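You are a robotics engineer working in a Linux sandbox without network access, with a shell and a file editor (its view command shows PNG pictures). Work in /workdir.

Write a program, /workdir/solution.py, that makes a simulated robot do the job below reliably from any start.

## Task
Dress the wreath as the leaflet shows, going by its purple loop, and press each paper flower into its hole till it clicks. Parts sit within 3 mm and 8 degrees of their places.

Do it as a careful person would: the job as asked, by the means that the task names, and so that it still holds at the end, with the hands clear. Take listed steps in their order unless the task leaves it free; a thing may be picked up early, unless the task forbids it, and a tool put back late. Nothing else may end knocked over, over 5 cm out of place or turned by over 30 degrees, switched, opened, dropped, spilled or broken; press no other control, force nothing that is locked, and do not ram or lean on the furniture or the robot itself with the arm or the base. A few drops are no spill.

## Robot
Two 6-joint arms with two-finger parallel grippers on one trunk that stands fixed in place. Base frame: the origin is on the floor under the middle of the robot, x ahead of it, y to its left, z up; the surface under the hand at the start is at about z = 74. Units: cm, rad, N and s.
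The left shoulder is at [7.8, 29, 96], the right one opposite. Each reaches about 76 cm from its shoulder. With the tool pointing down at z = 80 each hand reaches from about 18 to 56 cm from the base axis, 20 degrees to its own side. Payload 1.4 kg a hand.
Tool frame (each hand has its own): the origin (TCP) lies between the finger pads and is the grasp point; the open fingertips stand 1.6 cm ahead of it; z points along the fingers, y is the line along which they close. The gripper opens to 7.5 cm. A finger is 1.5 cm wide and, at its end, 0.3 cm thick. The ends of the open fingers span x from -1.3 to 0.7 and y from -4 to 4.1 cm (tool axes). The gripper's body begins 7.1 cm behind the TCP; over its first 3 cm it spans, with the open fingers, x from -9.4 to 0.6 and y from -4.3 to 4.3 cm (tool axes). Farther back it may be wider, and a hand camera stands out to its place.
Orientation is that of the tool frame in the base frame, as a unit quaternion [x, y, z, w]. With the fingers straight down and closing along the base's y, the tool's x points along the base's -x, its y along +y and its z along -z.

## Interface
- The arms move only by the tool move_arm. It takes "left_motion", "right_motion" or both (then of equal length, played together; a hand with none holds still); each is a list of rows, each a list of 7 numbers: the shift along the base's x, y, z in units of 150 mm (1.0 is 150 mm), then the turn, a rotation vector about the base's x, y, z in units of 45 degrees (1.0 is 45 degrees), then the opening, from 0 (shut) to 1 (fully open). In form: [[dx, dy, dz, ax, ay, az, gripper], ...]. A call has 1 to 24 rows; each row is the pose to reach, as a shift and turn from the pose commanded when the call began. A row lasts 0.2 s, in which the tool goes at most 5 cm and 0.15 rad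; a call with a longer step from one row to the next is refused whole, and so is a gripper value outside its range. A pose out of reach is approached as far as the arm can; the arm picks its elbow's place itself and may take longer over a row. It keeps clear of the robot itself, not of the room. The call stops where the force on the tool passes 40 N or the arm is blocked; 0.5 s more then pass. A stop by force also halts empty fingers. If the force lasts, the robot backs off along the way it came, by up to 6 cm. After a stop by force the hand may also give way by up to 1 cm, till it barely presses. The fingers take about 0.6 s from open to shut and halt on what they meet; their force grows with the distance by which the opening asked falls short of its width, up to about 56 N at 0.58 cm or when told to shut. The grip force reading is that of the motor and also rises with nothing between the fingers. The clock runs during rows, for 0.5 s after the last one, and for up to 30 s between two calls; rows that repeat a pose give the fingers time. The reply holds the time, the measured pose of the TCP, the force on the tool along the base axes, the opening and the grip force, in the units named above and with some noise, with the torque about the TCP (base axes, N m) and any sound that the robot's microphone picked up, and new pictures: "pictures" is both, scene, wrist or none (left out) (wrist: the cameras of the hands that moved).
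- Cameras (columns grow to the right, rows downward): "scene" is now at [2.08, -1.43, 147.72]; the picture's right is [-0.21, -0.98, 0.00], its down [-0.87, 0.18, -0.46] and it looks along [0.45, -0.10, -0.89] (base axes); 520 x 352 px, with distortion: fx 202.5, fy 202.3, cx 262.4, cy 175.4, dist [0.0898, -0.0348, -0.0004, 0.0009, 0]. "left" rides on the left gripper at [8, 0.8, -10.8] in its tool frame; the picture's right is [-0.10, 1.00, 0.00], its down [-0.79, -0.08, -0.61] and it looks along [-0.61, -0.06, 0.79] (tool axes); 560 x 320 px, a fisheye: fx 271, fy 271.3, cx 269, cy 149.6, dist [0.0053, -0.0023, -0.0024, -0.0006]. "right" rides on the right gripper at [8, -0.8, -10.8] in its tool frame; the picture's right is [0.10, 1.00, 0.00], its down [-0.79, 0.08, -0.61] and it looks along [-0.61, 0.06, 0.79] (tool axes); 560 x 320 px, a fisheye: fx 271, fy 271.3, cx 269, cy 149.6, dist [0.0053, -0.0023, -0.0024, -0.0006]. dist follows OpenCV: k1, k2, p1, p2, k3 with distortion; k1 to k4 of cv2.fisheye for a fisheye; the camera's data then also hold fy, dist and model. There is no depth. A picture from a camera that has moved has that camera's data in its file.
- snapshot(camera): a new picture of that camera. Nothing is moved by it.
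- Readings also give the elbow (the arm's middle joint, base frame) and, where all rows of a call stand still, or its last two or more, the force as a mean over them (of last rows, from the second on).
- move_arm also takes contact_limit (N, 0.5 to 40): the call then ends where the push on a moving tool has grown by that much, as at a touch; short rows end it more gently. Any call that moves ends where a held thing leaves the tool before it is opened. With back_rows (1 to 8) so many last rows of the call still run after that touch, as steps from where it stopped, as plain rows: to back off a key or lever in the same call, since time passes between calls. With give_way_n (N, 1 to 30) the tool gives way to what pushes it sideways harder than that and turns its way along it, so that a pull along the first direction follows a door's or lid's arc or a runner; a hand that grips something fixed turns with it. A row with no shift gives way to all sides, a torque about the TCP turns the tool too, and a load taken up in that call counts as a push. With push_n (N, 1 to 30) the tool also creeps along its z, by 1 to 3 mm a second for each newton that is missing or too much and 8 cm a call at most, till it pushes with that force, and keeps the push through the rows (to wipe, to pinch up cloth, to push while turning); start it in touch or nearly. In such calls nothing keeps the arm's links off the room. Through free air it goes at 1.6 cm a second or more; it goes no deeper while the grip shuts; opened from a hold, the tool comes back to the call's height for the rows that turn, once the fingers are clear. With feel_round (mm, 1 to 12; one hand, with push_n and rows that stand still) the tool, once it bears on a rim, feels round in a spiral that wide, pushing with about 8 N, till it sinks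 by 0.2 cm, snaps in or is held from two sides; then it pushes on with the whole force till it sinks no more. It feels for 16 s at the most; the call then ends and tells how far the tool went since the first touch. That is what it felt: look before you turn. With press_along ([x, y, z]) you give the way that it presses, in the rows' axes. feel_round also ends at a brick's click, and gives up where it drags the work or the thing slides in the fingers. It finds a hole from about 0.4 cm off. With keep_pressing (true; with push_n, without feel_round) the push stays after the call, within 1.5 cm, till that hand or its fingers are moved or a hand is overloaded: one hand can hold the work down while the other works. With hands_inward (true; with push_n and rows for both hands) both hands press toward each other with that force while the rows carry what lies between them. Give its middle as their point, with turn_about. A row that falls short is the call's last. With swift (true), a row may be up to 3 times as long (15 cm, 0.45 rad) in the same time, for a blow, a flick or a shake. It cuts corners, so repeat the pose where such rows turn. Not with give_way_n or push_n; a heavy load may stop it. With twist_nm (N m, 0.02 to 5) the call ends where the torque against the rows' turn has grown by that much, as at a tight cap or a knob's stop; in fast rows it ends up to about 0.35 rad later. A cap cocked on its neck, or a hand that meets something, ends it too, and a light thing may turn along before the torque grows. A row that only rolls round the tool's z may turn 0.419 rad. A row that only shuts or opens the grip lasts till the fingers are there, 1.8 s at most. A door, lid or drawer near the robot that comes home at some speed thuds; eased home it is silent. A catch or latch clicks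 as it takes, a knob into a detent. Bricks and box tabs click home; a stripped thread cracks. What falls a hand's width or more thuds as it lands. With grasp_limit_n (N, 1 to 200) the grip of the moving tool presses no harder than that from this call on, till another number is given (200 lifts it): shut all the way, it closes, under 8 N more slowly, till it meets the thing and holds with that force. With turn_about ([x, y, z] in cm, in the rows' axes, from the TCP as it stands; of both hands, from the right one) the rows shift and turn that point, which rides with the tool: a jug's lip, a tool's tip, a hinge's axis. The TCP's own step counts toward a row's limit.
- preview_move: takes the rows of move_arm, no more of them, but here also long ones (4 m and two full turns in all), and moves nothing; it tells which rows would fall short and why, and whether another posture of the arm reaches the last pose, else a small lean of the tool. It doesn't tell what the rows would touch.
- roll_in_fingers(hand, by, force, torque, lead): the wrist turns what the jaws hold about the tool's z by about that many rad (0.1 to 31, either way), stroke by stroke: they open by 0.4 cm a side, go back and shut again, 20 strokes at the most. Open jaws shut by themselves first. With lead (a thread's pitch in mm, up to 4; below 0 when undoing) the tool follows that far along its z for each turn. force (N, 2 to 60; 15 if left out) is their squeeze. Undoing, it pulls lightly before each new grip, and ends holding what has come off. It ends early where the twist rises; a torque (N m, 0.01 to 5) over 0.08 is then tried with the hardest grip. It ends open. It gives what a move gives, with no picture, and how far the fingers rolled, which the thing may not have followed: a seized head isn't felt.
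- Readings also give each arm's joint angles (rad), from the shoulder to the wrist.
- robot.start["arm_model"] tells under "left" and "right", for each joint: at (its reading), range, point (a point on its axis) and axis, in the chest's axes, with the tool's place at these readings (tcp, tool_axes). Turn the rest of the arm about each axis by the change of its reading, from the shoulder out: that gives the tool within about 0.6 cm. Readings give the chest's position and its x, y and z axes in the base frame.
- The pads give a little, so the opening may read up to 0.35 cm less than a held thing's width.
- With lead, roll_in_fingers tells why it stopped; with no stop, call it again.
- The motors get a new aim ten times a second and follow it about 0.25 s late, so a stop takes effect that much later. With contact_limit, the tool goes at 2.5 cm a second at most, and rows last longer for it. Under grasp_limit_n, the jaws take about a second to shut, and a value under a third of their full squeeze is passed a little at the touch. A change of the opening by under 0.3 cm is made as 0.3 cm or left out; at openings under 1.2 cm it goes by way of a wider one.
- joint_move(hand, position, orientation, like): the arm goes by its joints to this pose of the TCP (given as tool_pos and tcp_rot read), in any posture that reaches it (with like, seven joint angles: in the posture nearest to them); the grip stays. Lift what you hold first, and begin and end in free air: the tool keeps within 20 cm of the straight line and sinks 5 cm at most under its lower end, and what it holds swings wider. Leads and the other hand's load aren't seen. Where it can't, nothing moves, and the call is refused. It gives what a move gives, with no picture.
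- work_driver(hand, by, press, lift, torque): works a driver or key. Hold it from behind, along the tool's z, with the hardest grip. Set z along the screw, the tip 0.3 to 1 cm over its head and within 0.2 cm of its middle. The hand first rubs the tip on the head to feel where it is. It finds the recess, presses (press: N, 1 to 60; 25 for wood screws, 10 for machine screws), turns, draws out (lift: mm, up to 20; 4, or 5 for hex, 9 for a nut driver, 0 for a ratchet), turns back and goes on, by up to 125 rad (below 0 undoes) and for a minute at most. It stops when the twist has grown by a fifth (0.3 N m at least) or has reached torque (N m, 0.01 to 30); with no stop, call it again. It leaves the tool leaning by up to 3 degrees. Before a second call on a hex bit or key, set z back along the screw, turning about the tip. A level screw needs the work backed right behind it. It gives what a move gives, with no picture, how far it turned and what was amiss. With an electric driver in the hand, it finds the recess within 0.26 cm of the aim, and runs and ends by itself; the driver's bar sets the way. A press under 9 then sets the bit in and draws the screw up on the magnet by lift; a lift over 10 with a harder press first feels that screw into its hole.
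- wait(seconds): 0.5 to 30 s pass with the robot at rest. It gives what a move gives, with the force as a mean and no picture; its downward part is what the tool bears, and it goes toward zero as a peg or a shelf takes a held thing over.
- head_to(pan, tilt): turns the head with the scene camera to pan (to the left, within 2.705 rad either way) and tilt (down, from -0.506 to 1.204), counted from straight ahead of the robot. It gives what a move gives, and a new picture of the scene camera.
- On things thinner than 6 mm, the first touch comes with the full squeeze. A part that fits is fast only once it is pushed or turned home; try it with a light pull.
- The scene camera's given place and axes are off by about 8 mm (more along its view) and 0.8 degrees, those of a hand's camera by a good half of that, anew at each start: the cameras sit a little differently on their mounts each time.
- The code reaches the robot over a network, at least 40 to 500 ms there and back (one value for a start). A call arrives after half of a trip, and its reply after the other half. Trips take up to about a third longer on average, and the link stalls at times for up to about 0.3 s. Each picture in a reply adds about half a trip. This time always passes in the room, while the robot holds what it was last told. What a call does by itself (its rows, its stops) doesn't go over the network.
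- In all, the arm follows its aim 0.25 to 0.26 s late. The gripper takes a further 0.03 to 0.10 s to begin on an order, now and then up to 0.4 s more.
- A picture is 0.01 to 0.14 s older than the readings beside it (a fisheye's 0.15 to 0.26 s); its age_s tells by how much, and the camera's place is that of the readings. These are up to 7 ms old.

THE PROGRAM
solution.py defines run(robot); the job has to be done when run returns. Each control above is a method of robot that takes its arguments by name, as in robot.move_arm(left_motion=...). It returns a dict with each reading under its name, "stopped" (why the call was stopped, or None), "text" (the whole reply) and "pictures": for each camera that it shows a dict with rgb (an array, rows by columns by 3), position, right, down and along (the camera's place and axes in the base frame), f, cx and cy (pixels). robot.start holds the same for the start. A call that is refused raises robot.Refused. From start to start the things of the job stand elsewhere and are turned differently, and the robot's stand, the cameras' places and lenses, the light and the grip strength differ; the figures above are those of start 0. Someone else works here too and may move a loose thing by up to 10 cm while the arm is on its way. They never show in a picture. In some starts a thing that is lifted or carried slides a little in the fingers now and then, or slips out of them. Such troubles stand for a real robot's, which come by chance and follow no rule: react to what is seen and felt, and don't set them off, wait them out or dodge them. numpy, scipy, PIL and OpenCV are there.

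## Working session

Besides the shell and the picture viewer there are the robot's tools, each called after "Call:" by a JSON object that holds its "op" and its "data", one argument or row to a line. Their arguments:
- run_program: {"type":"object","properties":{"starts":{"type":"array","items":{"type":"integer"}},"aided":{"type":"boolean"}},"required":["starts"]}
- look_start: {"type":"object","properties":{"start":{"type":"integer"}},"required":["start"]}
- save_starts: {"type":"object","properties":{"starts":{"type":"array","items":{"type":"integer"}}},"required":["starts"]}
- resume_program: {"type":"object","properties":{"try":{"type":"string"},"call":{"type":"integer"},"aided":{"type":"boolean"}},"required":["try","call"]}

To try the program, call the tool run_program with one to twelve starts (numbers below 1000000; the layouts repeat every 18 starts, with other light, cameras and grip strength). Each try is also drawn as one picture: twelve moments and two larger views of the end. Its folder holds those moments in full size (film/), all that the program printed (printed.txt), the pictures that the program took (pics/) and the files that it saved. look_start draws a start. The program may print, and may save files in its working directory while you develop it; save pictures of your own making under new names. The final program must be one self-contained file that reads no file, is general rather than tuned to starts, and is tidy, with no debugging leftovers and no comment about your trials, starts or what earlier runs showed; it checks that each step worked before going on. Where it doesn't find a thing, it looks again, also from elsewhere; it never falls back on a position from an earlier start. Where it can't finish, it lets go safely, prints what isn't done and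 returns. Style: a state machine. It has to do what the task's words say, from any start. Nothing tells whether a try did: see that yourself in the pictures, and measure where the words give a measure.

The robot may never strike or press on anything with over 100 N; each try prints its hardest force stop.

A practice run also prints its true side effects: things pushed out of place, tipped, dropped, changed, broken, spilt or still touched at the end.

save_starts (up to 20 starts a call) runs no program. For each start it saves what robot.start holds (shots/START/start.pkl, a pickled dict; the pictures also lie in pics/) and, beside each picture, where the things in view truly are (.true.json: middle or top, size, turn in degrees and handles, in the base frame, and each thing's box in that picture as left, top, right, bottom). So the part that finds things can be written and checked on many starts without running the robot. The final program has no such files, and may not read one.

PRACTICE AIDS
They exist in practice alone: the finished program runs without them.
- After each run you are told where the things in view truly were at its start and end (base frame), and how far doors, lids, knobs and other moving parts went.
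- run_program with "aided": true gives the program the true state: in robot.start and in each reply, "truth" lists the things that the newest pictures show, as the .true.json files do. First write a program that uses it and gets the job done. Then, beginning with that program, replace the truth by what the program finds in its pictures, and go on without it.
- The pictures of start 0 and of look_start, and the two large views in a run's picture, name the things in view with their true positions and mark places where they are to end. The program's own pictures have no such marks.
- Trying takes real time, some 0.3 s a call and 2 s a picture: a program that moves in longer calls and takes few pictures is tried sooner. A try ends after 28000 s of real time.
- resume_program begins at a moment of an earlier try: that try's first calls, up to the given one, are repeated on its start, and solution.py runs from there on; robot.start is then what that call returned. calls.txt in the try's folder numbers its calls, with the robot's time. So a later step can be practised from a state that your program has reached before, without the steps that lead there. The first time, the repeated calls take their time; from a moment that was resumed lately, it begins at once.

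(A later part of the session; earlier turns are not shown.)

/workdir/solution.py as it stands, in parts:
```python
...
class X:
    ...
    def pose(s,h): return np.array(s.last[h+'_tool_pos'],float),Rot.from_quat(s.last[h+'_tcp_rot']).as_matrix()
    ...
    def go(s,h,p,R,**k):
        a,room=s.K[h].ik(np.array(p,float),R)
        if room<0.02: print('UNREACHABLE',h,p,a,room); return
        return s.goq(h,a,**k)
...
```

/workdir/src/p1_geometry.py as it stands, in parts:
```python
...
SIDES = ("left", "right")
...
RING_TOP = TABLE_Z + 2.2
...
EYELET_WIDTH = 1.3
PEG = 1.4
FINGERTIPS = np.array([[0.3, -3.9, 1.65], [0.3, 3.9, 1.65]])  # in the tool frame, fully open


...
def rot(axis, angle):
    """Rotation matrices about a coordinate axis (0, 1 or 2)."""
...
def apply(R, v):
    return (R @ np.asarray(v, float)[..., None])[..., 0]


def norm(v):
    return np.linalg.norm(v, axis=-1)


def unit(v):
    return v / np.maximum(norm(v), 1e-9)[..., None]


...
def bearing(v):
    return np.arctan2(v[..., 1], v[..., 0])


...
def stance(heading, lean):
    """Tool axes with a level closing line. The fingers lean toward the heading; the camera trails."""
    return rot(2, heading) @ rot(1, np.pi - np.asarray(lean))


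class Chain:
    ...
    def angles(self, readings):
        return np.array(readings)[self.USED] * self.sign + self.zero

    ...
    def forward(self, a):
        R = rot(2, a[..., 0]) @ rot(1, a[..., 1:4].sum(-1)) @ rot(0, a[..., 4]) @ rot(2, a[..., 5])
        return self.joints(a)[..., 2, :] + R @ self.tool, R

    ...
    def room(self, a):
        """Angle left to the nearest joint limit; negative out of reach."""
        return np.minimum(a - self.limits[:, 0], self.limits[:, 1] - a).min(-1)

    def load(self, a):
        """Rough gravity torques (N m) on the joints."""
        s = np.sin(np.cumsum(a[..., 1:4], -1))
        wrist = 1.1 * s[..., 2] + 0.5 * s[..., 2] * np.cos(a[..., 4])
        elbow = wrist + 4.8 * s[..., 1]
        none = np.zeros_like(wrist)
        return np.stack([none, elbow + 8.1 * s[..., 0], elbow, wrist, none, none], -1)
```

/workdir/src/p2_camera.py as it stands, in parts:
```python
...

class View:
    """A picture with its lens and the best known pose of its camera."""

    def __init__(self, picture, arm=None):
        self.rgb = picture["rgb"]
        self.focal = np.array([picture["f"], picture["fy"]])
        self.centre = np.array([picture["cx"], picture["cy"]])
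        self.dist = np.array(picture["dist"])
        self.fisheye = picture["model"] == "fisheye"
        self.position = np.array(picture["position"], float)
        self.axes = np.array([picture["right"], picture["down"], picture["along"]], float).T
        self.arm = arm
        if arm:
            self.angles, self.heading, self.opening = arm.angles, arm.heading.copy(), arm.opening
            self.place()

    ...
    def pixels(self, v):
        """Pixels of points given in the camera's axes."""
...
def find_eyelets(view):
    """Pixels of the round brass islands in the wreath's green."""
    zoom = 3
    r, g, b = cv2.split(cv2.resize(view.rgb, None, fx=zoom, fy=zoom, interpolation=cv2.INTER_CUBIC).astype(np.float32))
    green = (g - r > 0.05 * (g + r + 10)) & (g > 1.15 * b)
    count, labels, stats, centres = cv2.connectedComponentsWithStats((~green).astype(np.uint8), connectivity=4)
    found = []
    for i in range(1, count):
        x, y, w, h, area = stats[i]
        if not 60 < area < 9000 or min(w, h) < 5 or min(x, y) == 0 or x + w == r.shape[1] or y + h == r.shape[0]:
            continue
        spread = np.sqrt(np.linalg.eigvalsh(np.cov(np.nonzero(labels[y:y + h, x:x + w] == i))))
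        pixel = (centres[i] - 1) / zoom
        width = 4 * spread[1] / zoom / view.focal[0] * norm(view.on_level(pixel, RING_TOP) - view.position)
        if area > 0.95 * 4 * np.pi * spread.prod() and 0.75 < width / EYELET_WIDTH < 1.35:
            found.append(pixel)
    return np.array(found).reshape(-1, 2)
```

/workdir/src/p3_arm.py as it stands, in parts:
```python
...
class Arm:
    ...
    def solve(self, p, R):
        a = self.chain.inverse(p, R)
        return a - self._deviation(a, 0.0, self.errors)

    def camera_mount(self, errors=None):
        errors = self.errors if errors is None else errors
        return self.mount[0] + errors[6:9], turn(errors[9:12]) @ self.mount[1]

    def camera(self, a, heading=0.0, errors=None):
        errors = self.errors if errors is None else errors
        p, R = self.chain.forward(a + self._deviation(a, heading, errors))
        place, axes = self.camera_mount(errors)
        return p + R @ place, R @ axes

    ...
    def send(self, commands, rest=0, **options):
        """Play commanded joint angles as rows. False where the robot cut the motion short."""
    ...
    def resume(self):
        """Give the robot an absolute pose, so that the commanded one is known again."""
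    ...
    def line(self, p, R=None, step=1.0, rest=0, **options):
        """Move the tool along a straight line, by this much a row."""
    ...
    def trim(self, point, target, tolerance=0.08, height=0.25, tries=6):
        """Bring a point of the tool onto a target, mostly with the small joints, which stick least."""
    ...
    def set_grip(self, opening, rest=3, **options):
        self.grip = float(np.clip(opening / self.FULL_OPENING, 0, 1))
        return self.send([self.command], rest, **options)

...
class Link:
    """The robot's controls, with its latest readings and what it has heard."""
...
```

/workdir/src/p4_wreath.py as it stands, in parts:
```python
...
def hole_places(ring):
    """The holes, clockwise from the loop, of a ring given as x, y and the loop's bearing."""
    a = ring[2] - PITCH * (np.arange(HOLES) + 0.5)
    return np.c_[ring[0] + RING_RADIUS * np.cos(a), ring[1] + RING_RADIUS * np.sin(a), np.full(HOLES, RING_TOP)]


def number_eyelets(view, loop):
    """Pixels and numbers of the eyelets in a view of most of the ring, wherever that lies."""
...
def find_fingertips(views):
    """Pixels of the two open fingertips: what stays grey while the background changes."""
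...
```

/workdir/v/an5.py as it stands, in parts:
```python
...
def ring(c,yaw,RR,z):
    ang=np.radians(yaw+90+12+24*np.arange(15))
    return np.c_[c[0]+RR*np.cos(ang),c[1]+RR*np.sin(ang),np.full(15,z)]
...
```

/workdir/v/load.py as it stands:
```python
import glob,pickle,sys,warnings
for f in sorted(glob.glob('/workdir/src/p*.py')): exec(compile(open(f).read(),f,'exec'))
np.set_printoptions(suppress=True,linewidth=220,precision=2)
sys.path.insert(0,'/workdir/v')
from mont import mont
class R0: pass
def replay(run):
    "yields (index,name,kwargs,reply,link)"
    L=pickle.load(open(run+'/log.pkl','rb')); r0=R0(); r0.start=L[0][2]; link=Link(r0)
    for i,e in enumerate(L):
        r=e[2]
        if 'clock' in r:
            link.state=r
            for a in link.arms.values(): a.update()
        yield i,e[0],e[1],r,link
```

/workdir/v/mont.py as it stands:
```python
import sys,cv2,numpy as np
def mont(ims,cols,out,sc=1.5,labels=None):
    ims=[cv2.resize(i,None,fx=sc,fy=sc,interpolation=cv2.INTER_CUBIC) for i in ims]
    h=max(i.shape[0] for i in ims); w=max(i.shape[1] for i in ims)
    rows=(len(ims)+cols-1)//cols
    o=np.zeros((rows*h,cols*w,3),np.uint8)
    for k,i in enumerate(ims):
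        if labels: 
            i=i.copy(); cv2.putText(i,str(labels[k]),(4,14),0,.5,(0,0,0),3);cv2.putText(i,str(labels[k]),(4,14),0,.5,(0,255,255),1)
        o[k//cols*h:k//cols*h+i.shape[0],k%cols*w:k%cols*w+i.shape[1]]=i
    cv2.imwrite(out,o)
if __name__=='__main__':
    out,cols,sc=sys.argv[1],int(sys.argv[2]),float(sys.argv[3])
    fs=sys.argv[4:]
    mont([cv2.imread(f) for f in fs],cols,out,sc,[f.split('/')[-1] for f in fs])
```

```bash
cd /workdir; python3 - <<'E'
import re
s=open('src/p2_camera.py').read()
s=s.replace('''class View:
    """A picture with its lens and the best known pose of its camera."""
''','''def balance(rgb):
    """Scale the channels so that the table's wood has one colour in every picture."""
    sample = rgb[::3, ::3].reshape(-1, 3) + 0.5
    red, blue = sample[:, 0] / sample[:, 1], sample[:, 2] / sample[:, 1]
    wood = (red > 1.08) & (red < 1.6) & (blue > 0.48) & (blue < 0.8) & (sample[:, 1] > 40)
    if wood.sum() < 200:
        return rgb.astype(np.float32)
    seen = np.array([np.median(red[wood]), 1, np.median(blue[wood])]) * np.median(sample[wood, 1])
    return (rgb * WOOD / seen).astype(np.float32)


class View:
    """A picture with its lens and the best known pose of its camera."""
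''').replace('self.rgb = picture["rgb"]','self.rgb = balance(picture["rgb"])').replace('interpolation=cv2.INTER_CUBIC).astype(np.float32))\n    green','interpolation=cv2.INTER_CUBIC))\n    green')
s=s.replace('r, g, b = cv2.split(cv2.resize(view.rgb,','r, g, b = cv2.split(cv2.resize(cv2.GaussianBlur(view.rgb, (0, 0), 0.5),')
open('src/p2_camera.py','w').write(s)
s=open('src/p1_geometry.py').read()
s=s.replace('PEG = 1.4\n','PEG = 1.4\nWOOD = np.array([153.0, 125.0, 86.0])\n')
open('src/p1_geometry.py','w').write(s)
E
python3 v/an10.py
cat > dev/log.py <<'E'


# ---------------------------------------------------------------- DEV
import pickle, traceback, time
np.set_printoptions(suppress=True, linewidth=220, precision=2)
class Logged:
    def __init__(s, robot):
        s._r = robot; s.start = robot.start; s.Refused = robot.Refused; s.log = [('start', {}, robot.start)]; s.notes = []
        s.truth = robot.start.get('truth', [])
    def __getattr__(s, name):
        f = getattr(s._r, name)
        def call(**k):
            try: r = f(**k)
            except s.Refused as e:
                s.note('REFUSED', name, e); raise
            s.log.append((name, k, r))
            if r.get('truth'): s.truth = r['truth']
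            return r
        return call
    def note(s, *a):
        s.notes.append(f'{len(s.log)-1}: ' + ' '.join(str(np.round(x, 2)) if isinstance(x, (float, np.ndarray)) else str(x) for x in a))
    def save(s):
        pickle.dump(s.log, open('log.pkl', 'wb')); open('notes.txt', 'w').write('\n'.join(s.notes) + '\n')
def extra(r):
    return [l for l in r['text'].split('\n') if l and not l.startswith(('left_', 'right_', 'chest', 'head pan', 'clock', 'pictures', 'left joints allow', 'right joints allow'))]
E
cat > dev/exp.py <<'E'
def calibrate_truth(link, R, side):
    arm = link.arms[side]
    W = [t for t in R.start['truth'] if 'leafy' in t['name']][0]; ring = np.r_[W['centre'][:2], np.radians(W['yaw'] + 90)]
    c = np.r_[ring[:2], RING_TOP]; rng = np.random.default_rng(0); n = 3000
    Rt = stance(bearing(c - arm.chain.base) + rng.uniform(-1.5, 1.5, n), rng.uniform(-.4, .7, n)) @ rot(2, rng.uniform(-.7, .7, n))
    look = unit(arm.mount[1] @ [0, -.25, 1]); p = c - apply(Rt, arm.mount[0] + look * rng.uniform(22, 36, n)[:, None])
    a = arm.solve(p, Rt); cam = p + Rt @ arm.mount[0]
    ok = (arm.chain.room(a) > .15) & (p[:, 2] > 87) & (cam[:, 2] > 88) & (p[:, 0] < ring[0] + 8) & ((Rt @ look)[:, 2] < -.6)
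    a = a[ok]; ch = [a[np.argmin(norm(a - a.mean(0)))]]
    for _ in range(6): ch.append(a[np.argmax(norm((a[:, None] - np.array(ch)) * [2, 2, 2, 1, 1, .7]).min(1))])
    ch.sort(key=lambda a: a[5]); sights = []; views = []; rings = []
    for a in ch:
        path = arm.chain.forward(np.linspace(arm.angles, a, 15))[0]
        if path[:, 2].min() < 85: arm.go((arm.angles + a) / 2 + [0, -.3, -.1, 0, 0, 0])
        arm.go(a, rest=4); v = arm.look(); views.append(v); m = number_eyelets(v, ring[2])
        W = [t for t in R.truth if 'leafy' in t['name']]
        if m and W: sights.append((v, *m)); rings.append(np.r_[W[0]['centre'][:2], np.radians(W[0]['yaw'] + 90)])
    tips = find_fingertips(views)
    def res(x):
        e = x[:13] * arm.SPREAD; out = []
        for (v, px, nu, _), rg in zip(sights, rings):
            p, A = arm.camera(v.angles, v.heading, e); m = v.pixels((hole_places(rg + x[13:] * [.05, .05, .005])[nu] - p) @ A) - px
            out.append((m - .8 * m.mean(0)).ravel() / .3)
        p, A = arm.camera_mount(e); out.append((v.pixels((FINGERTIPS - p) @ A) - tips).ravel() / 1.5)
        return np.concatenate(out + [x])
    f = least_squares(res, np.zeros(16)); arm.errors = f.x[:13] * arm.SPREAD
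    R.note('calib', side, len(sights), 'q', float(np.sqrt(np.mean(f.fun ** 2))), np.degrees(arm.errors[:6]), arm.errors[6:9], 'ERRORS', arm.errors.tolist())
    return rings[-1]
def park(link, side):
    arm = link.arms[side]; a = arm.solve(np.array([25, 38 * arm.sense, 95.]), stance(.35 * arm.sense, 0)); arm.go(a)
def state(link, R, side, tag=''):
    arm = link.arms[side]; p, M = arm.pose(); r = link.state
    R.note(tag, 't', r['clock'], 'p', p, 'lean', float(np.degrees(np.arccos(-M[2, 2]))), 'lag', ((arm.angles - arm.command) * 1000).round().astype(int), 'F', r[side + '_wrist_force'], 'o', r[side + '_opening'], r[side + '_gripper_force'], r['stopped'] or '', extra(r) or '')
def near(R, p, name='head'):
    T = [t for t in R.truth if name in t['name']]
    if not T: return None
    return min(T, key=lambda t: norm(np.array(t['centre']) - p))
def tell(R, p):
    t = near(R, p); W = near(R, p, 'leafy')
    if t: R.note('   truth', t['name'], t['centre'], 'tilt', t['tilt'], 'yaw', t['yaw'], 'wreath', W and W['centre'], W and W['yaw'])
    return t
E
cat > dev/e4.py <<'E'
def run(robot):
    R = Logged(robot)
    try:
        link = Link(R)
        for s in SIDES: link.arms[s].resume(); park(link, s)
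        arm = link.arms['right']; ring = calibrate_truth(link, R, 'right')
        for fp, dz, hole in (((36.1, -40.2, 76.5), 1.3, 7), ((25, -17.7, 76.6), 1.0, 5), ((48.4, -17.7, 76.2), 1.2, 3)):
            fp = np.array(fp); M = stance(bearing(fp - arm.chain.base), np.radians(30)); g = fp + [0, 0, dz]
            arm.go(arm.solve(g + [0, 0, 9], M)); arm.line(g + [0, 0, 4.5], M, step=1.5, rest=3); state(link, R, 'right', 'hover'); arm.look(); tell(R, fp)
            arm.line(g, M, step=1, rest=3); state(link, R, 'right', 'down')
            R.note('trim', arm.trim(np.zeros(3), g)); state(link, R, 'right', 'trimmed'); arm.look(); tell(R, fp)
            arm.set_grip(0, rest=6, grasp_limit_n=20); state(link, R, 'right', 'grip'); arm.look(); t = tell(R, fp)
            p, M1 = arm.pose(); tip = M1.T @ (np.r_[t['centre'][:2], t['foot_top_z'][0]] - p); R.note('tip in tool', tip)
            arm.line(g + [0, 0, 9], M, step=2, rest=3); state(link, R, 'right', 'lifted'); arm.look(); t = tell(R, g + [0, 0, 8])
            p, M1 = arm.pose(); R.note('centre in tool', M1.T @ (t['centre'] - p))
            W = near(R, p, 'leafy'); ring = np.r_[W['centre'][:2], np.radians(W['yaw'] + 90)] if W else ring
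            H = hole_places(ring)[hole]; M = stance(bearing(H - arm.chain.base), np.radians(30))
            arm.go(arm.solve(H + [0, 0, 7] - M @ tip, M)); arm.line(H + [0, 0, 1] - M @ tip, M, step=1.5, rest=3); state(link, R, 'right', 'over hole')
            R.note('trim', arm.trim(tip, H + [0, 0, .6])); arm.look(); t = tell(R, H); R.note('hole', H)
            p, M1 = arm.pose(); tip = M1.T @ (np.r_[t['centre'][:2], p[2] + (M1 @ tip)[2]] - p)
            R.note('trim', arm.trim(tip, H + [0, 0, .5], tolerance=.05)); arm.look(); t = tell(R, H); state(link, R, 'right', 'aligned')
            arm.line(H + [0, 0, -.6] - M @ tip, M, step=.3, rest=3); state(link, R, 'right', 'in .6'); arm.look(); t = tell(R, H)
            arm.line(H + [0, 0, -1.6] - M @ tip, M, step=.3, rest=3); state(link, R, 'right', 'in 1.6'); arm.look(); t = tell(R, H)
            for n in (5, 12, 20):
                r = link.call('move_arm', right_motion=[[0, 0, 0, 0, 0, 0, 0]] * 12, push_n=n, press_along=[0, 0, -1]); state(link, R, 'right', f'push {n}'); arm.look(); tell(R, H)
            link.call('move_arm', right_motion=[[0, 0, 0, 0, 0, 0, 0]] * 3); state(link, R, 'right', 'after')
            arm.resume(); state(link, R, 'right', 'resumed')
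            arm.set_grip(7.5); p, _ = arm.pose(); arm.line(p + [0, 0, 8], step=2, rest=2); arm.look(); tell(R, H)
    except Exception: R.note(traceback.format_exc())
    finally: R.save()
E
cat > dev/mk.sh <<'E'
#!/bin/bash
cd /workdir; cat src/p*.py dev/log.py dev/exp.py "$@" > solution.py; python3 -m py_compile solution.py
E
chmod +x dev/mk.sh; dev/mk.sh dev/e4.py
```

```text
006_start12 left 21 q 0.67 dring [-0.87 -0.62] -0.92 test rms 0.19 [-0.   -0.35  0.11 -1.06  1.72  2.04] [-0.71 -0.41 -0.07] 0.4s
006_start12 left 21 q 0.73 dring [-1.   -0.45] -1.08 test rms 0.3 [ 0.   -0.9   0.73 -1.23  1.44  2.15] [-0.7  -0.3  -0.06] 0.4s
006_start12 right 22 q 0.75 dring [-0.12  0.42] 0.53 test rms 0.19 [-0.    0.14 -1.19 -1.27 -1.17 -0.94] [ 0.94  0.23 -0.97] 0.2s
006_start12 right 22 q 0.62 dring [-0.18  0.19] 0.15 test rms 0.24 [-0.   -0.24 -0.26 -1.81 -0.89 -0.39] [ 0.94  0.2  -1.01] 0.2s
006_start13 left 21 q 0.85 dring [-2.06 -0.32] -0.51 test rms 0.19 [-0.   -0.31  0.66  1.49  0.92  0.12] [0.11 0.26 0.49] 0.4s
006_start13 left 21 q 0.76 dring [-1.93 -0.2 ] 0.4 test rms 0.29 [ 0.   -0.64  1.25  1.01  0.49 -0.69] [0.1  0.32 0.52] 0.4s
006_start13 right 22 q 0.73 dring [-1.07 -0.92] -0.67 test rms 0.19 [ 0.    0.3  -0.35  2.18  4.01  0.15] [-0.1  -0.44 -0.43] 0.3s
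006_start13 right 22 q 0.75 dring [-1.08 -0.87] -0.9 test rms 0.17 [-0.    0.33 -0.56  2.35  3.92  0.36] [-0.09 -0.39 -0.36] 0.4s
006_start3 left 22 q 0.83 dring [-1.63  0.34] 0.13 test rms 0.21 [-0.   -0.37  0.59  1.07 -1.71  0.27] [ 0.08 -0.5   0.13] 0.4s
006_start3 left 22 q 0.82 dring [-1.62  0.47] 1.19 test rms 0.17 [ 0.   -1.11  1.35  0.73 -1.85 -0.68] [ 0.02 -0.49  0.3 ] 0.4s
006_start3 right 22 q 0.72 dring [-1.02 -0.99] 0.18 test rms 0.29 [ 0.   -0.37  0.46  0.01  2.67 -1.72] [ 0.41 -0.04 -0.82] 2.0s
006_start3 right 22 q 0.59 dring [-0.79 -0.85] -0.53 test rms 0.22 [-0.   -0.31  0.34  0.11  2.73 -0.65] [ 0.44  0.01 -0.66] 0.4s
006_start5 left 22 q 0.55 dring [-0.9  -0.02] 0.02 test rms 0.13 [ 0.   -0.12 -0.28  0.63 -1.32 -3.08] [ 0.5  -0.09 -0.33] 0.4s
006_start5 left 22 q 0.55 dring [-0.89  0.05] 0.13 test rms 0.17 [ 0.   -0.45 -0.08  0.6  -1.48 -3.2 ] [ 0.47 -0.05 -0.24] 0.4s
006_start5 right 22 q 0.58 dring [ 1.59 -0.24] -0.17 test rms 0.16 [ 0.    0.32 -1.92 -3.69  1.72  2.3 ] [ 0.11 -0.62 -0.26] 0.4s
006_start5 right 22 q 0.59 dring [ 1.42 -0.45] -0.37 test rms 0.13 [-0.   -0.06 -0.86 -4.38  1.8   2.59] [ 0.11 -0.65 -0.44] 0.4s
```

Call:
{"op": "run_program", "data": {
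  "starts": [12],
  "aided": true
}}

```text
start 12: the program ran to its end; ended at 230 s after 158 calls; force stops 0; side effects: none; picture: runs/007_start12/film.png
truly, at the start (base frame, cm): leafy wreath ring middle [43.5, 2.1, 75.2], turned -90.0 degrees; peony head middle [61.6, 41.8, 76.5], turned -136.0 degrees; rose head middle [50.7, -38.6, 75.2], turned 137.0 degrees; chrysanthemum head middle [48.4, -17.7, 76.2], turned -115.0 degrees; hydrangea head middle [68.0, 22.7, 76.6], turned 85.0 degrees; rose head middle [62.5, -30.0, 75.2], turned 42.0 degrees; rose head middle [61.9, 33.0, 75.2], turned 101.0 degrees; peony head middle [26.3, -38.8, 76.5], turned 96.0 degrees; chrysanthemum head middle [53.8, 23.7, 76.2], turned -78.0 degrees; rose head middle [41.0, 40.8, 76.3], turned 84.0 degrees; hydrangea head middle [25.0, -17.7, 76.6], turned 82.0 degrees; rose head middle [34.1, -18.3, 75.2], turned 7.0 degrees; chrysanthemum head middle [23.3, 40.3, 76.2], turned -75.0 degrees; peony head middle [36.1, -40.2, 76.5], turned 36.0 degrees; rose head middle [52.2, 46.0, 75.2], turned -11.0 degrees; chrysanthemum head middle [44.6, 22.1, 76.2], turned 127.0 degrees
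truly, at the end (base frame, cm): leafy wreath ring middle [43.5, 2.1, 75.2], turned -90.0 degrees; peony head middle [61.6, 41.8, 76.5], turned -136.0 degrees; rose head middle [50.7, -38.6, 75.2], turned 137.0 degrees; chrysanthemum head middle [47.2, -7.1, 77.3], turned -94.0 degrees; hydrangea head middle [68.0, 22.7, 76.6], turned 85.0 degrees; rose head middle [62.5, -30.0, 75.2], turned 42.0 degrees; rose head middle [61.9, 33.0, 75.2], turned 101.0 degrees; peony head middle [26.3, -38.8, 76.5], turned 96.0 degrees; chrysanthemum head middle [53.8, 23.7, 76.2], turned -78.0 degrees; rose head middle [41.0, 40.8, 76.3], turned 84.0 degrees; hydrangea head middle [25.0, -17.7, 76.6], turned 82.0 degrees; rose head middle [35.2, -20.1, 75.2], turned 3.0 degrees; chrysanthemum head middle [23.3, 40.3, 76.2], turned -75.0 degrees; peony head middle [39.8, 2.8, 76.5], turned 114.0 degrees; rose head middle [52.2, 46.0, 75.2], turned -11.0 degrees; chrysanthemum head middle [44.6, 22.1, 76.2], turned 127.0 degrees
```

```bash
cd /workdir; cut -c1-420 runs/007_start12/notes.txt
```

```text
18: calib right 7 q 0.75 [-0.36 -0.2  -0.27 -1.9  -1.02 -0.91] [ 0.95  0.22 -1.03] ERRORS [-0.006242774360368714, -0.00347440607012655, -0.004723394347939584, -0.03310034613136044, -0.01771937733348045, -0.015944752493741703, 0.9504745883214571, 0.216954189569887, -1.0305989879767241, 0.0010879961029582922, -0.004452317711200919, -0.0019470122390750067, -0.0002845649697926224]
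20: hover t 34.5 p [ 35.92 -40.08  82.2 ] lean 29.51 lag [  0 -15 -12  22  14  13] F [1.7, 0.4, 3.6] o 7.5 0.1  
21:    truth peony head [36.1, -40.2, 76.5] tilt 0 yaw 36.0 wreath [43.5, 2.1, 75.2] -90.0
22: down t 36.9 p [ 35.99 -40.12  77.74] lean 29.66 lag [  0 -15 -13  21   2   1] F [1.5, 0.1, 4.5] o 7.5 0.1  
27: trim [-0.01  0.07  0.  ]
27: trimmed t 44.9 p [ 36.11 -40.27  77.8 ] lean 30.06 lag [  0   1   4  14 -10   0] F [-0.1, -0.9, 0.8] o 7.5 0.0  
28:    truth peony head [36.1, -40.2, 76.5] tilt 0 yaw 36.0 wreath [43.5, 2.1, 75.2] -90.0
29: grip t 49.2 p [ 36.21 -40.31  77.84] lean 30.28 lag [  0   1   3  11 -10   0] F [-1.1, 0.1, 0.2] o 4.62 16.3  
30:    truth peony head [36.0, -40.5, 76.5] tilt 4 yaw 36.0 wreath [43.5, 2.1, 75.2] -90.0
30: tip in tool [ 2.16 -0.22  3.42]
31: lifted t 51.6 p [ 36.28 -40.2   87.04] lean 30.5 lag [  6  11  18 -16  14   3] F [-0.6, 0.6, -3.8] o 4.62 16.3  
32:    truth peony head [36.3, -40.4, 85.7] tilt 4 yaw 36.0 wreath [43.5, 2.1, 75.2] -90.0
32: centre in tool [ 0.61 -0.19  1.19]
34: over hole t 57.5 p [32.46  2.3  81.12] lean 29.76 lag [  7 -19  -9  15   1   2] F [0.6, 0.6, 3.6] o 4.62 16.3  
40: trim [-0.21 -0.33 -0.35]
41:    truth peony head [32.3, 3.1, 79.6] tilt 3 yaw 105.0 wreath [43.5, 2.1, 75.2] -90.0
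41: hole [32.7  2.1 76.2]
47: trim [-0.33 -0.5  -0.41]
48:    truth peony head [33.0, 2.6, 79.5] tilt 1 yaw 104.0 wreath [43.5, 2.1, 75.2] -90.0
48: aligned t 78.5 p [33.5   2.28 81.16] lean 29.69 lag [-2 24 11 10  9  1] F [1.4, 1.8, -3.0] o 4.62 16.0  
49: in .6 t 81.2 p [33.32  1.95 79.92] lean 30.46 lag [  7 -23 -18  16  16  14] F [-1.2, 1.4, 5.1] o 4.62 15.9  
50:    truth peony head [32.7, 2.3, 78.4] tilt 4 yaw 105.0 wreath [43.5, 2.1, 75.2] -90.0
51: in 1.6 t 84.2 p [33.94  2.61 79.68] lean 32.73 lag [  1 -34 -22  -9   4   9] F [-0.8, 0.8, 6.8] o 4.6 16.9  
52:    truth peony head [33.2, 2.8, 78.3] tilt 16 yaw 103.0 wreath [43.5, 2.1, 75.2] -90.0
53: push 5 t 87.2 p [34.32  3.02 79.42] lean 33.97 lag [  1 -20 -21 -46   6   7] F [0.7, 1.1, 5.8] o 4.59 16.1  
54:    truth peony head [33.5, 3.1, 78.2] tilt 26 yaw 103.0 wreath [43.5, 2.1, 75.2] -90.0
55: push 12 t 90.8 p [35.5   4.24 77.88] lean 37.61 lag [  -1   48  -19 -180    6    5] F [-2.4, -2.4, 14.6] o 4.54 17.3  
56:    truth peony head [34.3, 3.9, 77.3] tilt 58 yaw 107.0 wreath [43.5, 2.1, 75.2] -90.0
57: push 20 t 93.9 p [35.51  4.31 77.6 ] lean 37.79 lag [  -1   57  -17 -194    2    5] F [-5.4, -7.1, 22.1] o 4.51 15.8  
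58:    truth peony head [34.3, 3.9, 77.3] tilt 59 yaw 107.0 wreath [43.5, 2.1, 75.2] -90.0
59: after t 95.2 p [35.5   4.32 77.6 ] lean 37.79 lag [  -1   57  -17 -194    1    5] F [-5.3, -7.0, 23.1] o 4.51 15.4  
60: resumed t 96.0 p [35.61  4.45 77.77] lean 38.26 lag [ 0 -3  0 -6  0  2] F [-0.5, -1.9, 4.0] o 4.51 16.1  
63:    truth peony head [39.8, 2.8, 76.5] tilt 180 yaw 114.0 wreath [43.5, 2.1, 75.2] -90.0
65: hover t 104.5 p [ 24.83 -17.67  81.92] lean 29.59 lag [  0  -4 -11  14   2   7] F [-0.3, -0.7, 3.8] o 7.5 0.1  
66:    truth hydrangea head [25.0, -17.7, 76.6] tilt 0 yaw 82.0 wreath [43.5, 2.1, 75.2] -90.0
68: down t 106.4 p [ 24.76 -17.71  81.47] lean 29.1 lag [ 3  0  0 -3  0  2] F [0.8, -0.2, -0.5] o 7.5 0.0  
80: trim [ 0.3   0.05 -3.69]
80: trimmed t 115.8 p [ 24.7  -17.75  81.29] lean 28.82 lag [ 1 -1  0  0  0  0] F [0.8, 0.1, 0.7] o 7.5 0.1  
81:    truth hydrangea head [25.0, -17.7, 76.6] tilt 0 yaw 82.0 wreath [43.5, 2.1, 75.2] -90.0
82: grip t 122.3 p [ 24.7  -17.75  81.29] lean 28.82 lag [ 1 -1  0  0  0  0] F [-0.8, -0.1, -0.3] o 0.0 45.3  
83:    truth hydrangea head [25.0, -17.7, 76.6] tilt 0 yaw 82.0 wreath [43.5, 2.1, 75.2] -90.0
83: tip in tool [ 3.27 -0.14  6.52]
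84: lifted t 124.4 p [ 25.05 -17.54  86.7 ] lean 30.12 lag [  7   9  16 -14  13  15] F [-0.3, 1.0, -5.4] o 0.0 45.8  
85:    truth hydrangea head [25.0, -17.7, 76.6] tilt 0 yaw 82.0 wreath [43.5, 2.1, 75.2] -90.0
85: centre in tool [ 5.18 -0.13  8.67]
87: over hole t 128.8 p [35.78 -6.19 84.28] lean 29.69 lag [  0 -14 -10  15  13  16] F [-1.7, -1.7, 2.7] o 0.0 45.5  
93: trim [ 0.06  0.09 -0.05]
94:    truth peony head [39.8, 2.8, 76.5] tilt 180 yaw 114.0 wreath [43.5, 2.1, 75.2] -90.0
94: hole [36.27 -5.93 76.2 ]
96: trim [-0.02  0.03  0.1 ]
97:    truth peony head [39.8, 2.8, 76.5] tilt 180 yaw 114.0 wreath [43.5, 2.1, 75.2] -90.0
97: aligned t 141.9 p [ 32.23 -12.89  85.75] lean 20.98 lag [  1 -11   2  16 -11   2] F [-1.6, -0.2, 0.6] o 0.0 45.1  
98: in .6 t 146.6 p [ 32.22 -14.9   82.7 ] lean 29.89 lag [  7  16 -10  13  15  10] F [2.8, 2.2, -0.9] o 0.0 44.9  
99:    truth peony head [39.8, 2.8, 76.5] tilt 180 yaw 114.0 wreath [43.5, 2.1, 75.2] -90.0
100: in 1.6 t 148.8 p [ 32.24 -14.88  81.8 ] lean 30.07 lag [  3 -17  -9  13   3 -12] F [0.3, 0.4, 4.1] o 0.0 45.5  
101:    truth peony head [39.8, 2.8, 76.5] tilt 180 yaw 114.0 wreath [43.5, 2.1, 75.2] -90.0
102: push 5 t 151.9 p [ 32.24 -14.86  77.94] lean 29.76 lag [   4  133   40 -179    4  -10] F [0.1, 0.5, 3.1] o 0.0 46.2  
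103:    truth peony head [39.8, 2.8, 76.5] tilt 180 yaw 114.0 wreath [43.5, 2.1, 75.2] -90.0
104: push 12 t 155.0 p [ 32.26 -14.85  75.76] lean 29.82 lag [   4  229   59 -294    4   -8] F [-2.0, -1.4, 10.3] o 0.0 45.7  
105:    truth peony head [39.8, 2.8, 76.5] tilt 180 yaw 114.0 wreath [43.5, 2.1, 75.2] -90.0
106: push 20 t 158.1 p [ 32.24 -14.86  75.74] lean 29.87 lag [   4  229   61 -297    4   -8] F [-8.7, -4.9, 26.5] o 0.0 45.3  
107:    truth peony head [39.8, 2.8, 76.5] tilt 180 yaw 114.0 wreath [43.5, 2.1, 75.2] -90.0
108: after t 159.3 p [ 32.24 -14.86  75.74] lean 29.87 lag [   4  229   61 -297    4   -8] F [-9.0, -5.5, 27.6] o 0.0 45.6  
109: resumed t 160.2 p [ 32.26 -14.83  75.79] lean 29.97 lag [ 0 -2  0  0 -1  0] F [-1.5, -0.9, 4.0] o 0.0 45.2  
112:    truth peony head [39.8, 2.8, 76.5] tilt 180 yaw 114.0 wreath [43.5, 2.1, 75.2] -90.0
114: hover t 168.3 p [ 48.32 -17.67  81.86] lean 29.7 lag [ -4 -19 -16  22 -16  -9] F [0.8, 0.2, 2.7] o 7.47 0.0  
115:    truth chrysanthemum head [48.4, -17.7, 76.2] tilt 0 yaw -115.0 wreath [43.5, 2.1, 75.2] -90.0
116: down t 170.8 p [ 48.49 -17.69  77.86] lean 30.26 lag [  4 -32 -15  24  -2  10] F [-0.1, 0.3, 3.8] o 7.47 0.0  
122: trim [-0.22 -0.03 -0.44]
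122: trimmed t 180.3 p [ 48.62 -17.67  77.84] lean 30.66 lag [  0 -31 -14  -2   0   0] F [-0.5, 1.6, 7.2] o 7.47 0.0  
123:    truth chrysanthemum head [48.4, -17.7, 76.2] tilt 0 yaw -115.0 wreath [43.5, 2.1, 75.2] -90.0
124: grip t 184.9 p [ 48.27 -17.86  77.3 ] lean 29.87 lag [  0 -22  -7  -4   5  -2] F [-1.5, -0.4, 3.1] o 3.61 16.4  
125:    truth chrysanthemum head [48.4, -17.7, 76.2] tilt 1 yaw -116.0 wreath [43.5, 2.1, 75.2] -90.0
125: tip in tool [1.49 0.13 2.95]
126: lifted t 187.4 p [ 48.68 -17.61  86.74] lean 30.5 lag [ -3  25  11 -12  17 -11] F [1.8, -0.1, -3.6] o 3.61 16.4  
127:    truth chrysanthemum head [48.9, -17.4, 85.6] tilt 1 yaw -116.0 wreath [43.5, 2.1, 75.2] -90.0
127: centre in tool [0.34 0.14 1.12]
129: over hole t 191.2 p [44.36 -8.84 80.35] lean 29.55 lag [  6 -18 -13  21 -11   1] F [0.2, 0.1, 3.0] o 3.61 16.1  
135: trim [ 0.11  0.   -0.11]
136:    truth chrysanthemum head [44.4, -8.4, 79.0] tilt 1 yaw -103.0 wreath [43.5, 2.1, 75.2] -90.0
136: hole [44.63 -8.64 76.2 ]
142: trim [-0.05  0.02 -0.02]
143:    truth chrysanthemum head [44.7, -8.7, 78.8] tilt 1 yaw -104.0 wreath [43.5, 2.1, 75.2] -90.0
143: aligned t 210.2 p [44.68 -9.03 80.02] lean 29.64 lag [ 0  3  4 14  1  0] F [-0.9, -0.5, -1.3] o 3.61 16.3  
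144: in .6 t 212.5 p [44.62 -9.04 79.25] lean 29.74 lag [  6 -27 -21  35  16  12] F [0.6, 1.4, 6.9] o 3.61 17.3  
145:    truth chrysanthemum head [44.6, -8.6, 78.1] tilt 1 yaw -103.0 wreath [43.5, 2.1, 75.2] -90.0
146: in 1.6 t 215.0 p [45.37 -8.62 79.05] lean 32.0 lag [  2 -41 -23  10   4   0] F [-0.4, -0.1, 8.0] o 3.6 16.6  
147:    truth chrysanthemum head [45.4, -8.2, 78.0] tilt 18 yaw -104.0 wreath [43.5, 2.1, 75.2] -90.0
148: push 5 t 218.1 p [45.66 -8.48 78.96] lean 32.74 lag [  2 -35 -23  -9   5   0] F [0.0, -0.2, 8.4] o 3.6 17.2  
149:    truth chrysanthemum head [45.6, -8.1, 78.0] tilt 22 yaw -104.0 wreath [43.5, 2.1, 75.2] -90.0
150: push 12 t 221.2 p [46.74 -7.82 78.13] lean 35.52 lag [  3   3 -22 -97   4   2] F [-3.1, -2.3, 14.5] o 3.6 16.9  
151:    truth chrysanthemum head [46.6, -7.5, 77.3] tilt 53 yaw -94.0 wreath [43.5, 2.1, 75.2] -90.0
152: push 20 t 224.2 p [47.34 -7.49 77.78] lean 37.1 lag [   3   22  -22 -144    4    2] F [-8.3, -5.2, 21.2] o 3.61 17.4  
153:    truth chrysanthemum head [47.0, -7.3, 77.3] tilt 53 yaw -94.0 wreath [43.5, 2.1, 75.2] -90.0
154: after t 225.5 p [47.45 -7.43 77.66] lean 37.39 lag [   3   27  -22 -154    4    2] F [-8.1, -4.5, 19.8] o 3.61 17.4  
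155: resumed t 226.3 p [47.64 -7.27 77.83] lean 38.01 lag [ 2 -1 -1 -9 -2  1] F [-1.6, -2.0, 1.8] o 3.61 17.1  
158:    truth chrysanthemum head [47.2, -7.1, 77.3] tilt 52 yaw -94.0 wreath [43.5, 2.1, 75.2] -90.0
```

```bash
cd /workdir; cat > v/pics.py <<'E'
# python3 v/pics.py run cols scale crop(x0,y0,x1,y1|all) idx...
import sys,pickle,cv2
sys.path.insert(0,'/workdir/v')
from mont import mont
run,cols,sc,crop=sys.argv[1],int(sys.argv[2]),float(sys.argv[3]),sys.argv[4]
L=pickle.load(open(run+'/log.pkl','rb')); ims=[];lab=[]
idx=[]
for a in sys.argv[5:]:
    idx+=list(range(int(a.split('-')[0]),min(len(L),int(a.split('-')[1])+1))) if '-' in a else [int(a)]
for i in idx:
    for c,p in L[i][2].get('pictures',{}).items():
        im=p['rgb'][...,::-1]
        if crop!='all': x0,y0,x1,y1=map(int,crop.split(',')); im=im[y0:y1,x0:x1]
        ims.append(im.copy()); lab.append(f'{i}{c[0]}')
mont(ims,cols,'/workdir/v/a.png',sc,lab)
E
python3 v/pics.py runs/007_start12 5 2 170,0,370,200 28 30 41 48 50 52 123 125 136 143 145 147 151 54 56
python3 - <<'E'
import pickle
L=pickle.load(open('/workdir/runs/007_start12/log.pkl','rb'))
for i in (53,55,66,67,68,69,70): print(i,L[i][0],L[i][2]['text'][:260].replace('\n',' | '),'...',[l for l in L[i][2]['text'].split('\n') if not l.startswith(('left_','right_','chest','head','clock'))])
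E
```

```text
53 move_arm clock: 87.2 | left_tool_pos: [24.85, 38.01, 94.77] | left_tcp_rot: [-0.175, 0.985, -0.003, -0.001] | left_wrist_force: [1.1, -0.2, -0.3] | left_mean force: [1.52, 0.21, 0.25] | left_wrist_torque: [0.04, 0.08, 0.06] | left_opening: 7.5 | left_gripper_force: 0.1 | left_joint an ... ["right joints allow a turn about the tool's z of: [2.094, -2.094]"]
55 move_arm clock: 90.8 | left_tool_pos: [24.85, 38.01, 94.77] | left_tcp_rot: [-0.175, 0.985, -0.003, -0.001] | left_wrist_force: [2.0, 0.2, 0.0] | left_mean force: [1.27, 0.25, 0.37] | left_wrist_torque: [-0.01, 0.07, 0.05] | left_opening: 7.5 | left_gripper_force: 0.0 | left_joint ang ... ["right joints allow a turn about the tool's z of: [2.094, -2.094]"]
66 snapshot taken ... ['taken']
67 move_arm clock: 105.6 | left_tool_pos: [24.85, 38.01, 94.77] | left_tcp_rot: [-0.175, 0.984, -0.003, 0.001] | left_wrist_force: [1.5, 0.5, -0.2] | left_wrist_torque: [0.03, 0.07, 0.06] | left_opening: 7.5 | left_gripper_force: 0.0 | left_joint angles: [-0.398, -0.079, 0.0, 2.03, 1.1 ... ["right hand out of reach, approached as far as the arm can: row 2 (row 2: the arm would meet the robot's body; short by 0.5 cm and 0.0 rad)", "right joints allow a turn about the tool's z of: [0.175, -0.175]"]
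68 joint_move clock: 106.4 | left_tool_pos: [24.85, 38.01, 94.77] | left_tcp_rot: [-0.175, 0.984, -0.003, 0.001] | left_wrist_force: [1.2, 0.2, 1.1] | left_wrist_torque: [0.06, 0.07, 0.04] | left_opening: 7.5 | left_gripper_force: 0.0 | left_joint angles: [-0.398, -0.079, 0.0, 2.03, 1.19 ... []
69 move_arm clock: 107.2 | left_tool_pos: [24.85, 38.01, 94.77] | left_tcp_rot: [-0.175, 0.984, -0.003, 0.001] | left_wrist_force: [0.5, 0.4, 0.9] | left_wrist_torque: [0.03, 0.09, 0.05] | left_opening: 7.5 | left_gripper_force: 0.0 | left_joint angles: [-0.398, -0.079, 0.0, 2.03, 1.19 ... ["right hand out of reach, approached as far as the arm can: row 1 (row 1: the arm would meet the robot's body; short by 1.8 cm and 0.017 rad)", "right joints allow a turn about the tool's z of: [0.175, -0.349]"]
70 joint_move clock: 107.9 | left_tool_pos: [24.85, 38.01, 94.77] | left_tcp_rot: [-0.175, 0.984, -0.003, 0.001] | left_wrist_force: [0.7, 0.4, 0.4] | left_wrist_torque: [0.03, 0.06, 0.05] | left_opening: 7.5 | left_gripper_force: 0.1 | left_joint angles: [-0.398, -0.079, 0.0, 2.03, 1.19 ... []
```

View /workdir/v/a.png

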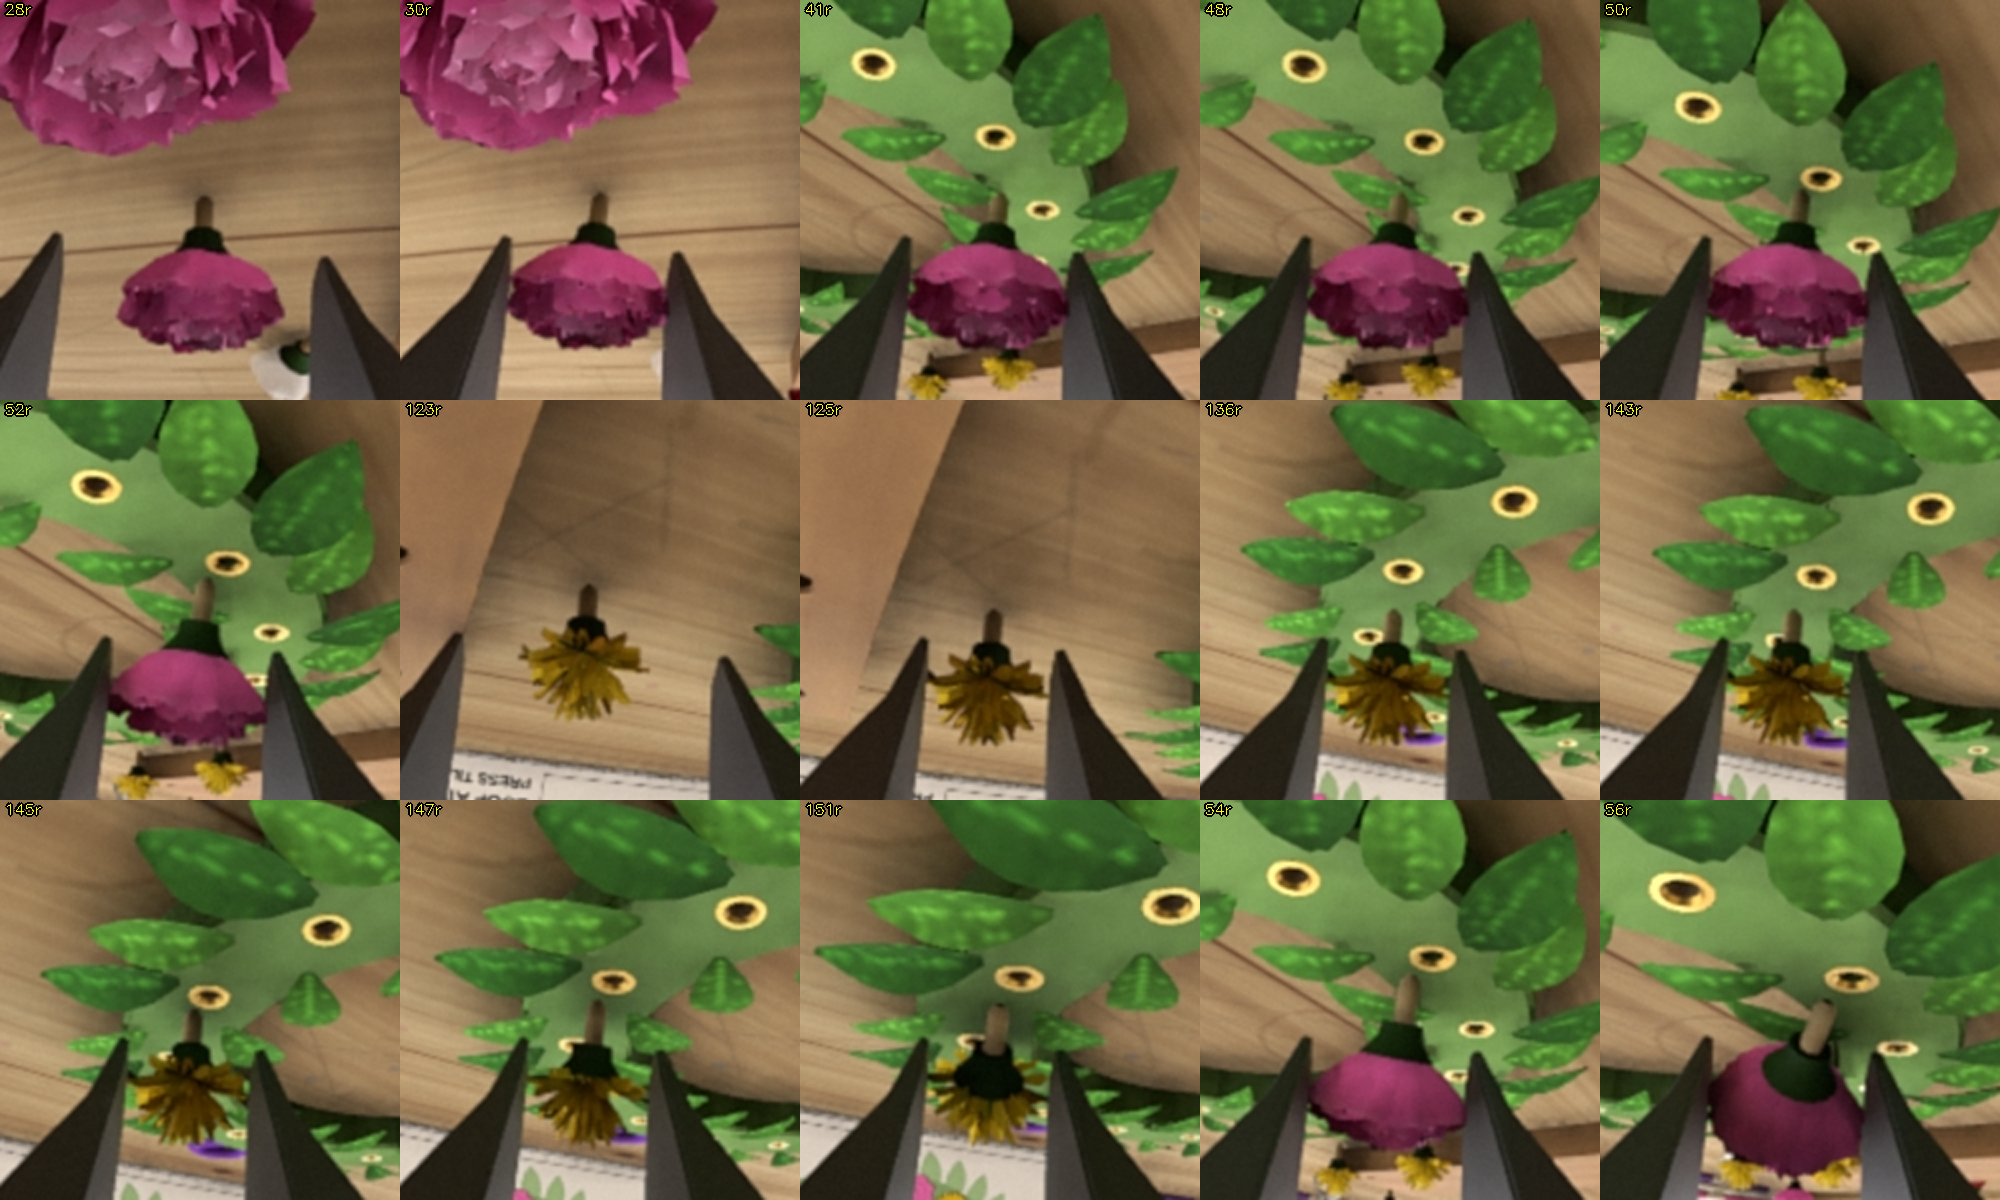

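```bash
cd /workdir; cat > dev/e5.py <<'E'
def run(robot):
    R = Logged(robot); D = []
    try:
        link = Link(R); rng = np.random.default_rng(0)
        for s in SIDES: link.arms[s].resume(); park(link, s)
        arm = link.arms['right']
        def do(tag, cmds, rest):
            a0 = arm.angles; arm.send(cmds, rest); D.append((tag, a0, np.array(cmds), arm.angles))
        e = np.eye(6)
        for p in ([38, -5, 88], [56, -5, 88]):
            p = np.array(p, float); a = arm.solve(p, stance(bearing(p - arm.chain.base), np.radians(30)))
            arm.go(a, rest=3); base = arm.angles.copy(); w = e[3] + e[4]
            for tag, f in (('A+', lambda g: [g - .04 * w, g - .04 * w, g + .014 * w]),
                           ('A-', lambda g: [g + .04 * w, g + .04 * w, g - .014 * w]),
                           ('B+', lambda g: [g - .04 * w, g - .04 * w, g - .01 * w, g + .002 * w, g + .008 * w, g + .014 * w]),
                           ('D', lambda g: [g + .036 * w, g + .036 * w, g - .03 * w, g - .03 * w, g + .024 * w, g + .024 * w, g - .018 * w, g - .018 * w, g + .012 * w, g])):
                for k in range(9):
                    g = base + w * rng.uniform(-.012, .012, 6)
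                    a0 = arm.angles; arm.send(f(g), 2); D.append((tag, a0, g, arm.angles))
                    if k % 3 == 0: a0 = arm.angles; arm.send([g], 4); D.append((tag + 'hold', a0, g, arm.angles))
            for tag, sg in (('J1+', 1), ('J1-', -1), ('J1+', 1)):
                base = arm.angles.copy()
                for k in range(1, 9):
                    g = base + e[1] * sg * (.008 + .005 * k); a0 = arm.angles; arm.send([g], 1); D.append((tag, base, g, arm.angles))
    except Exception: R.note(traceback.format_exc())
    finally: R.save(); pickle.dump(D, open('D.pkl', 'wb'))
E
dev/mk.sh dev/e5.py
```

```text
(no output)
```

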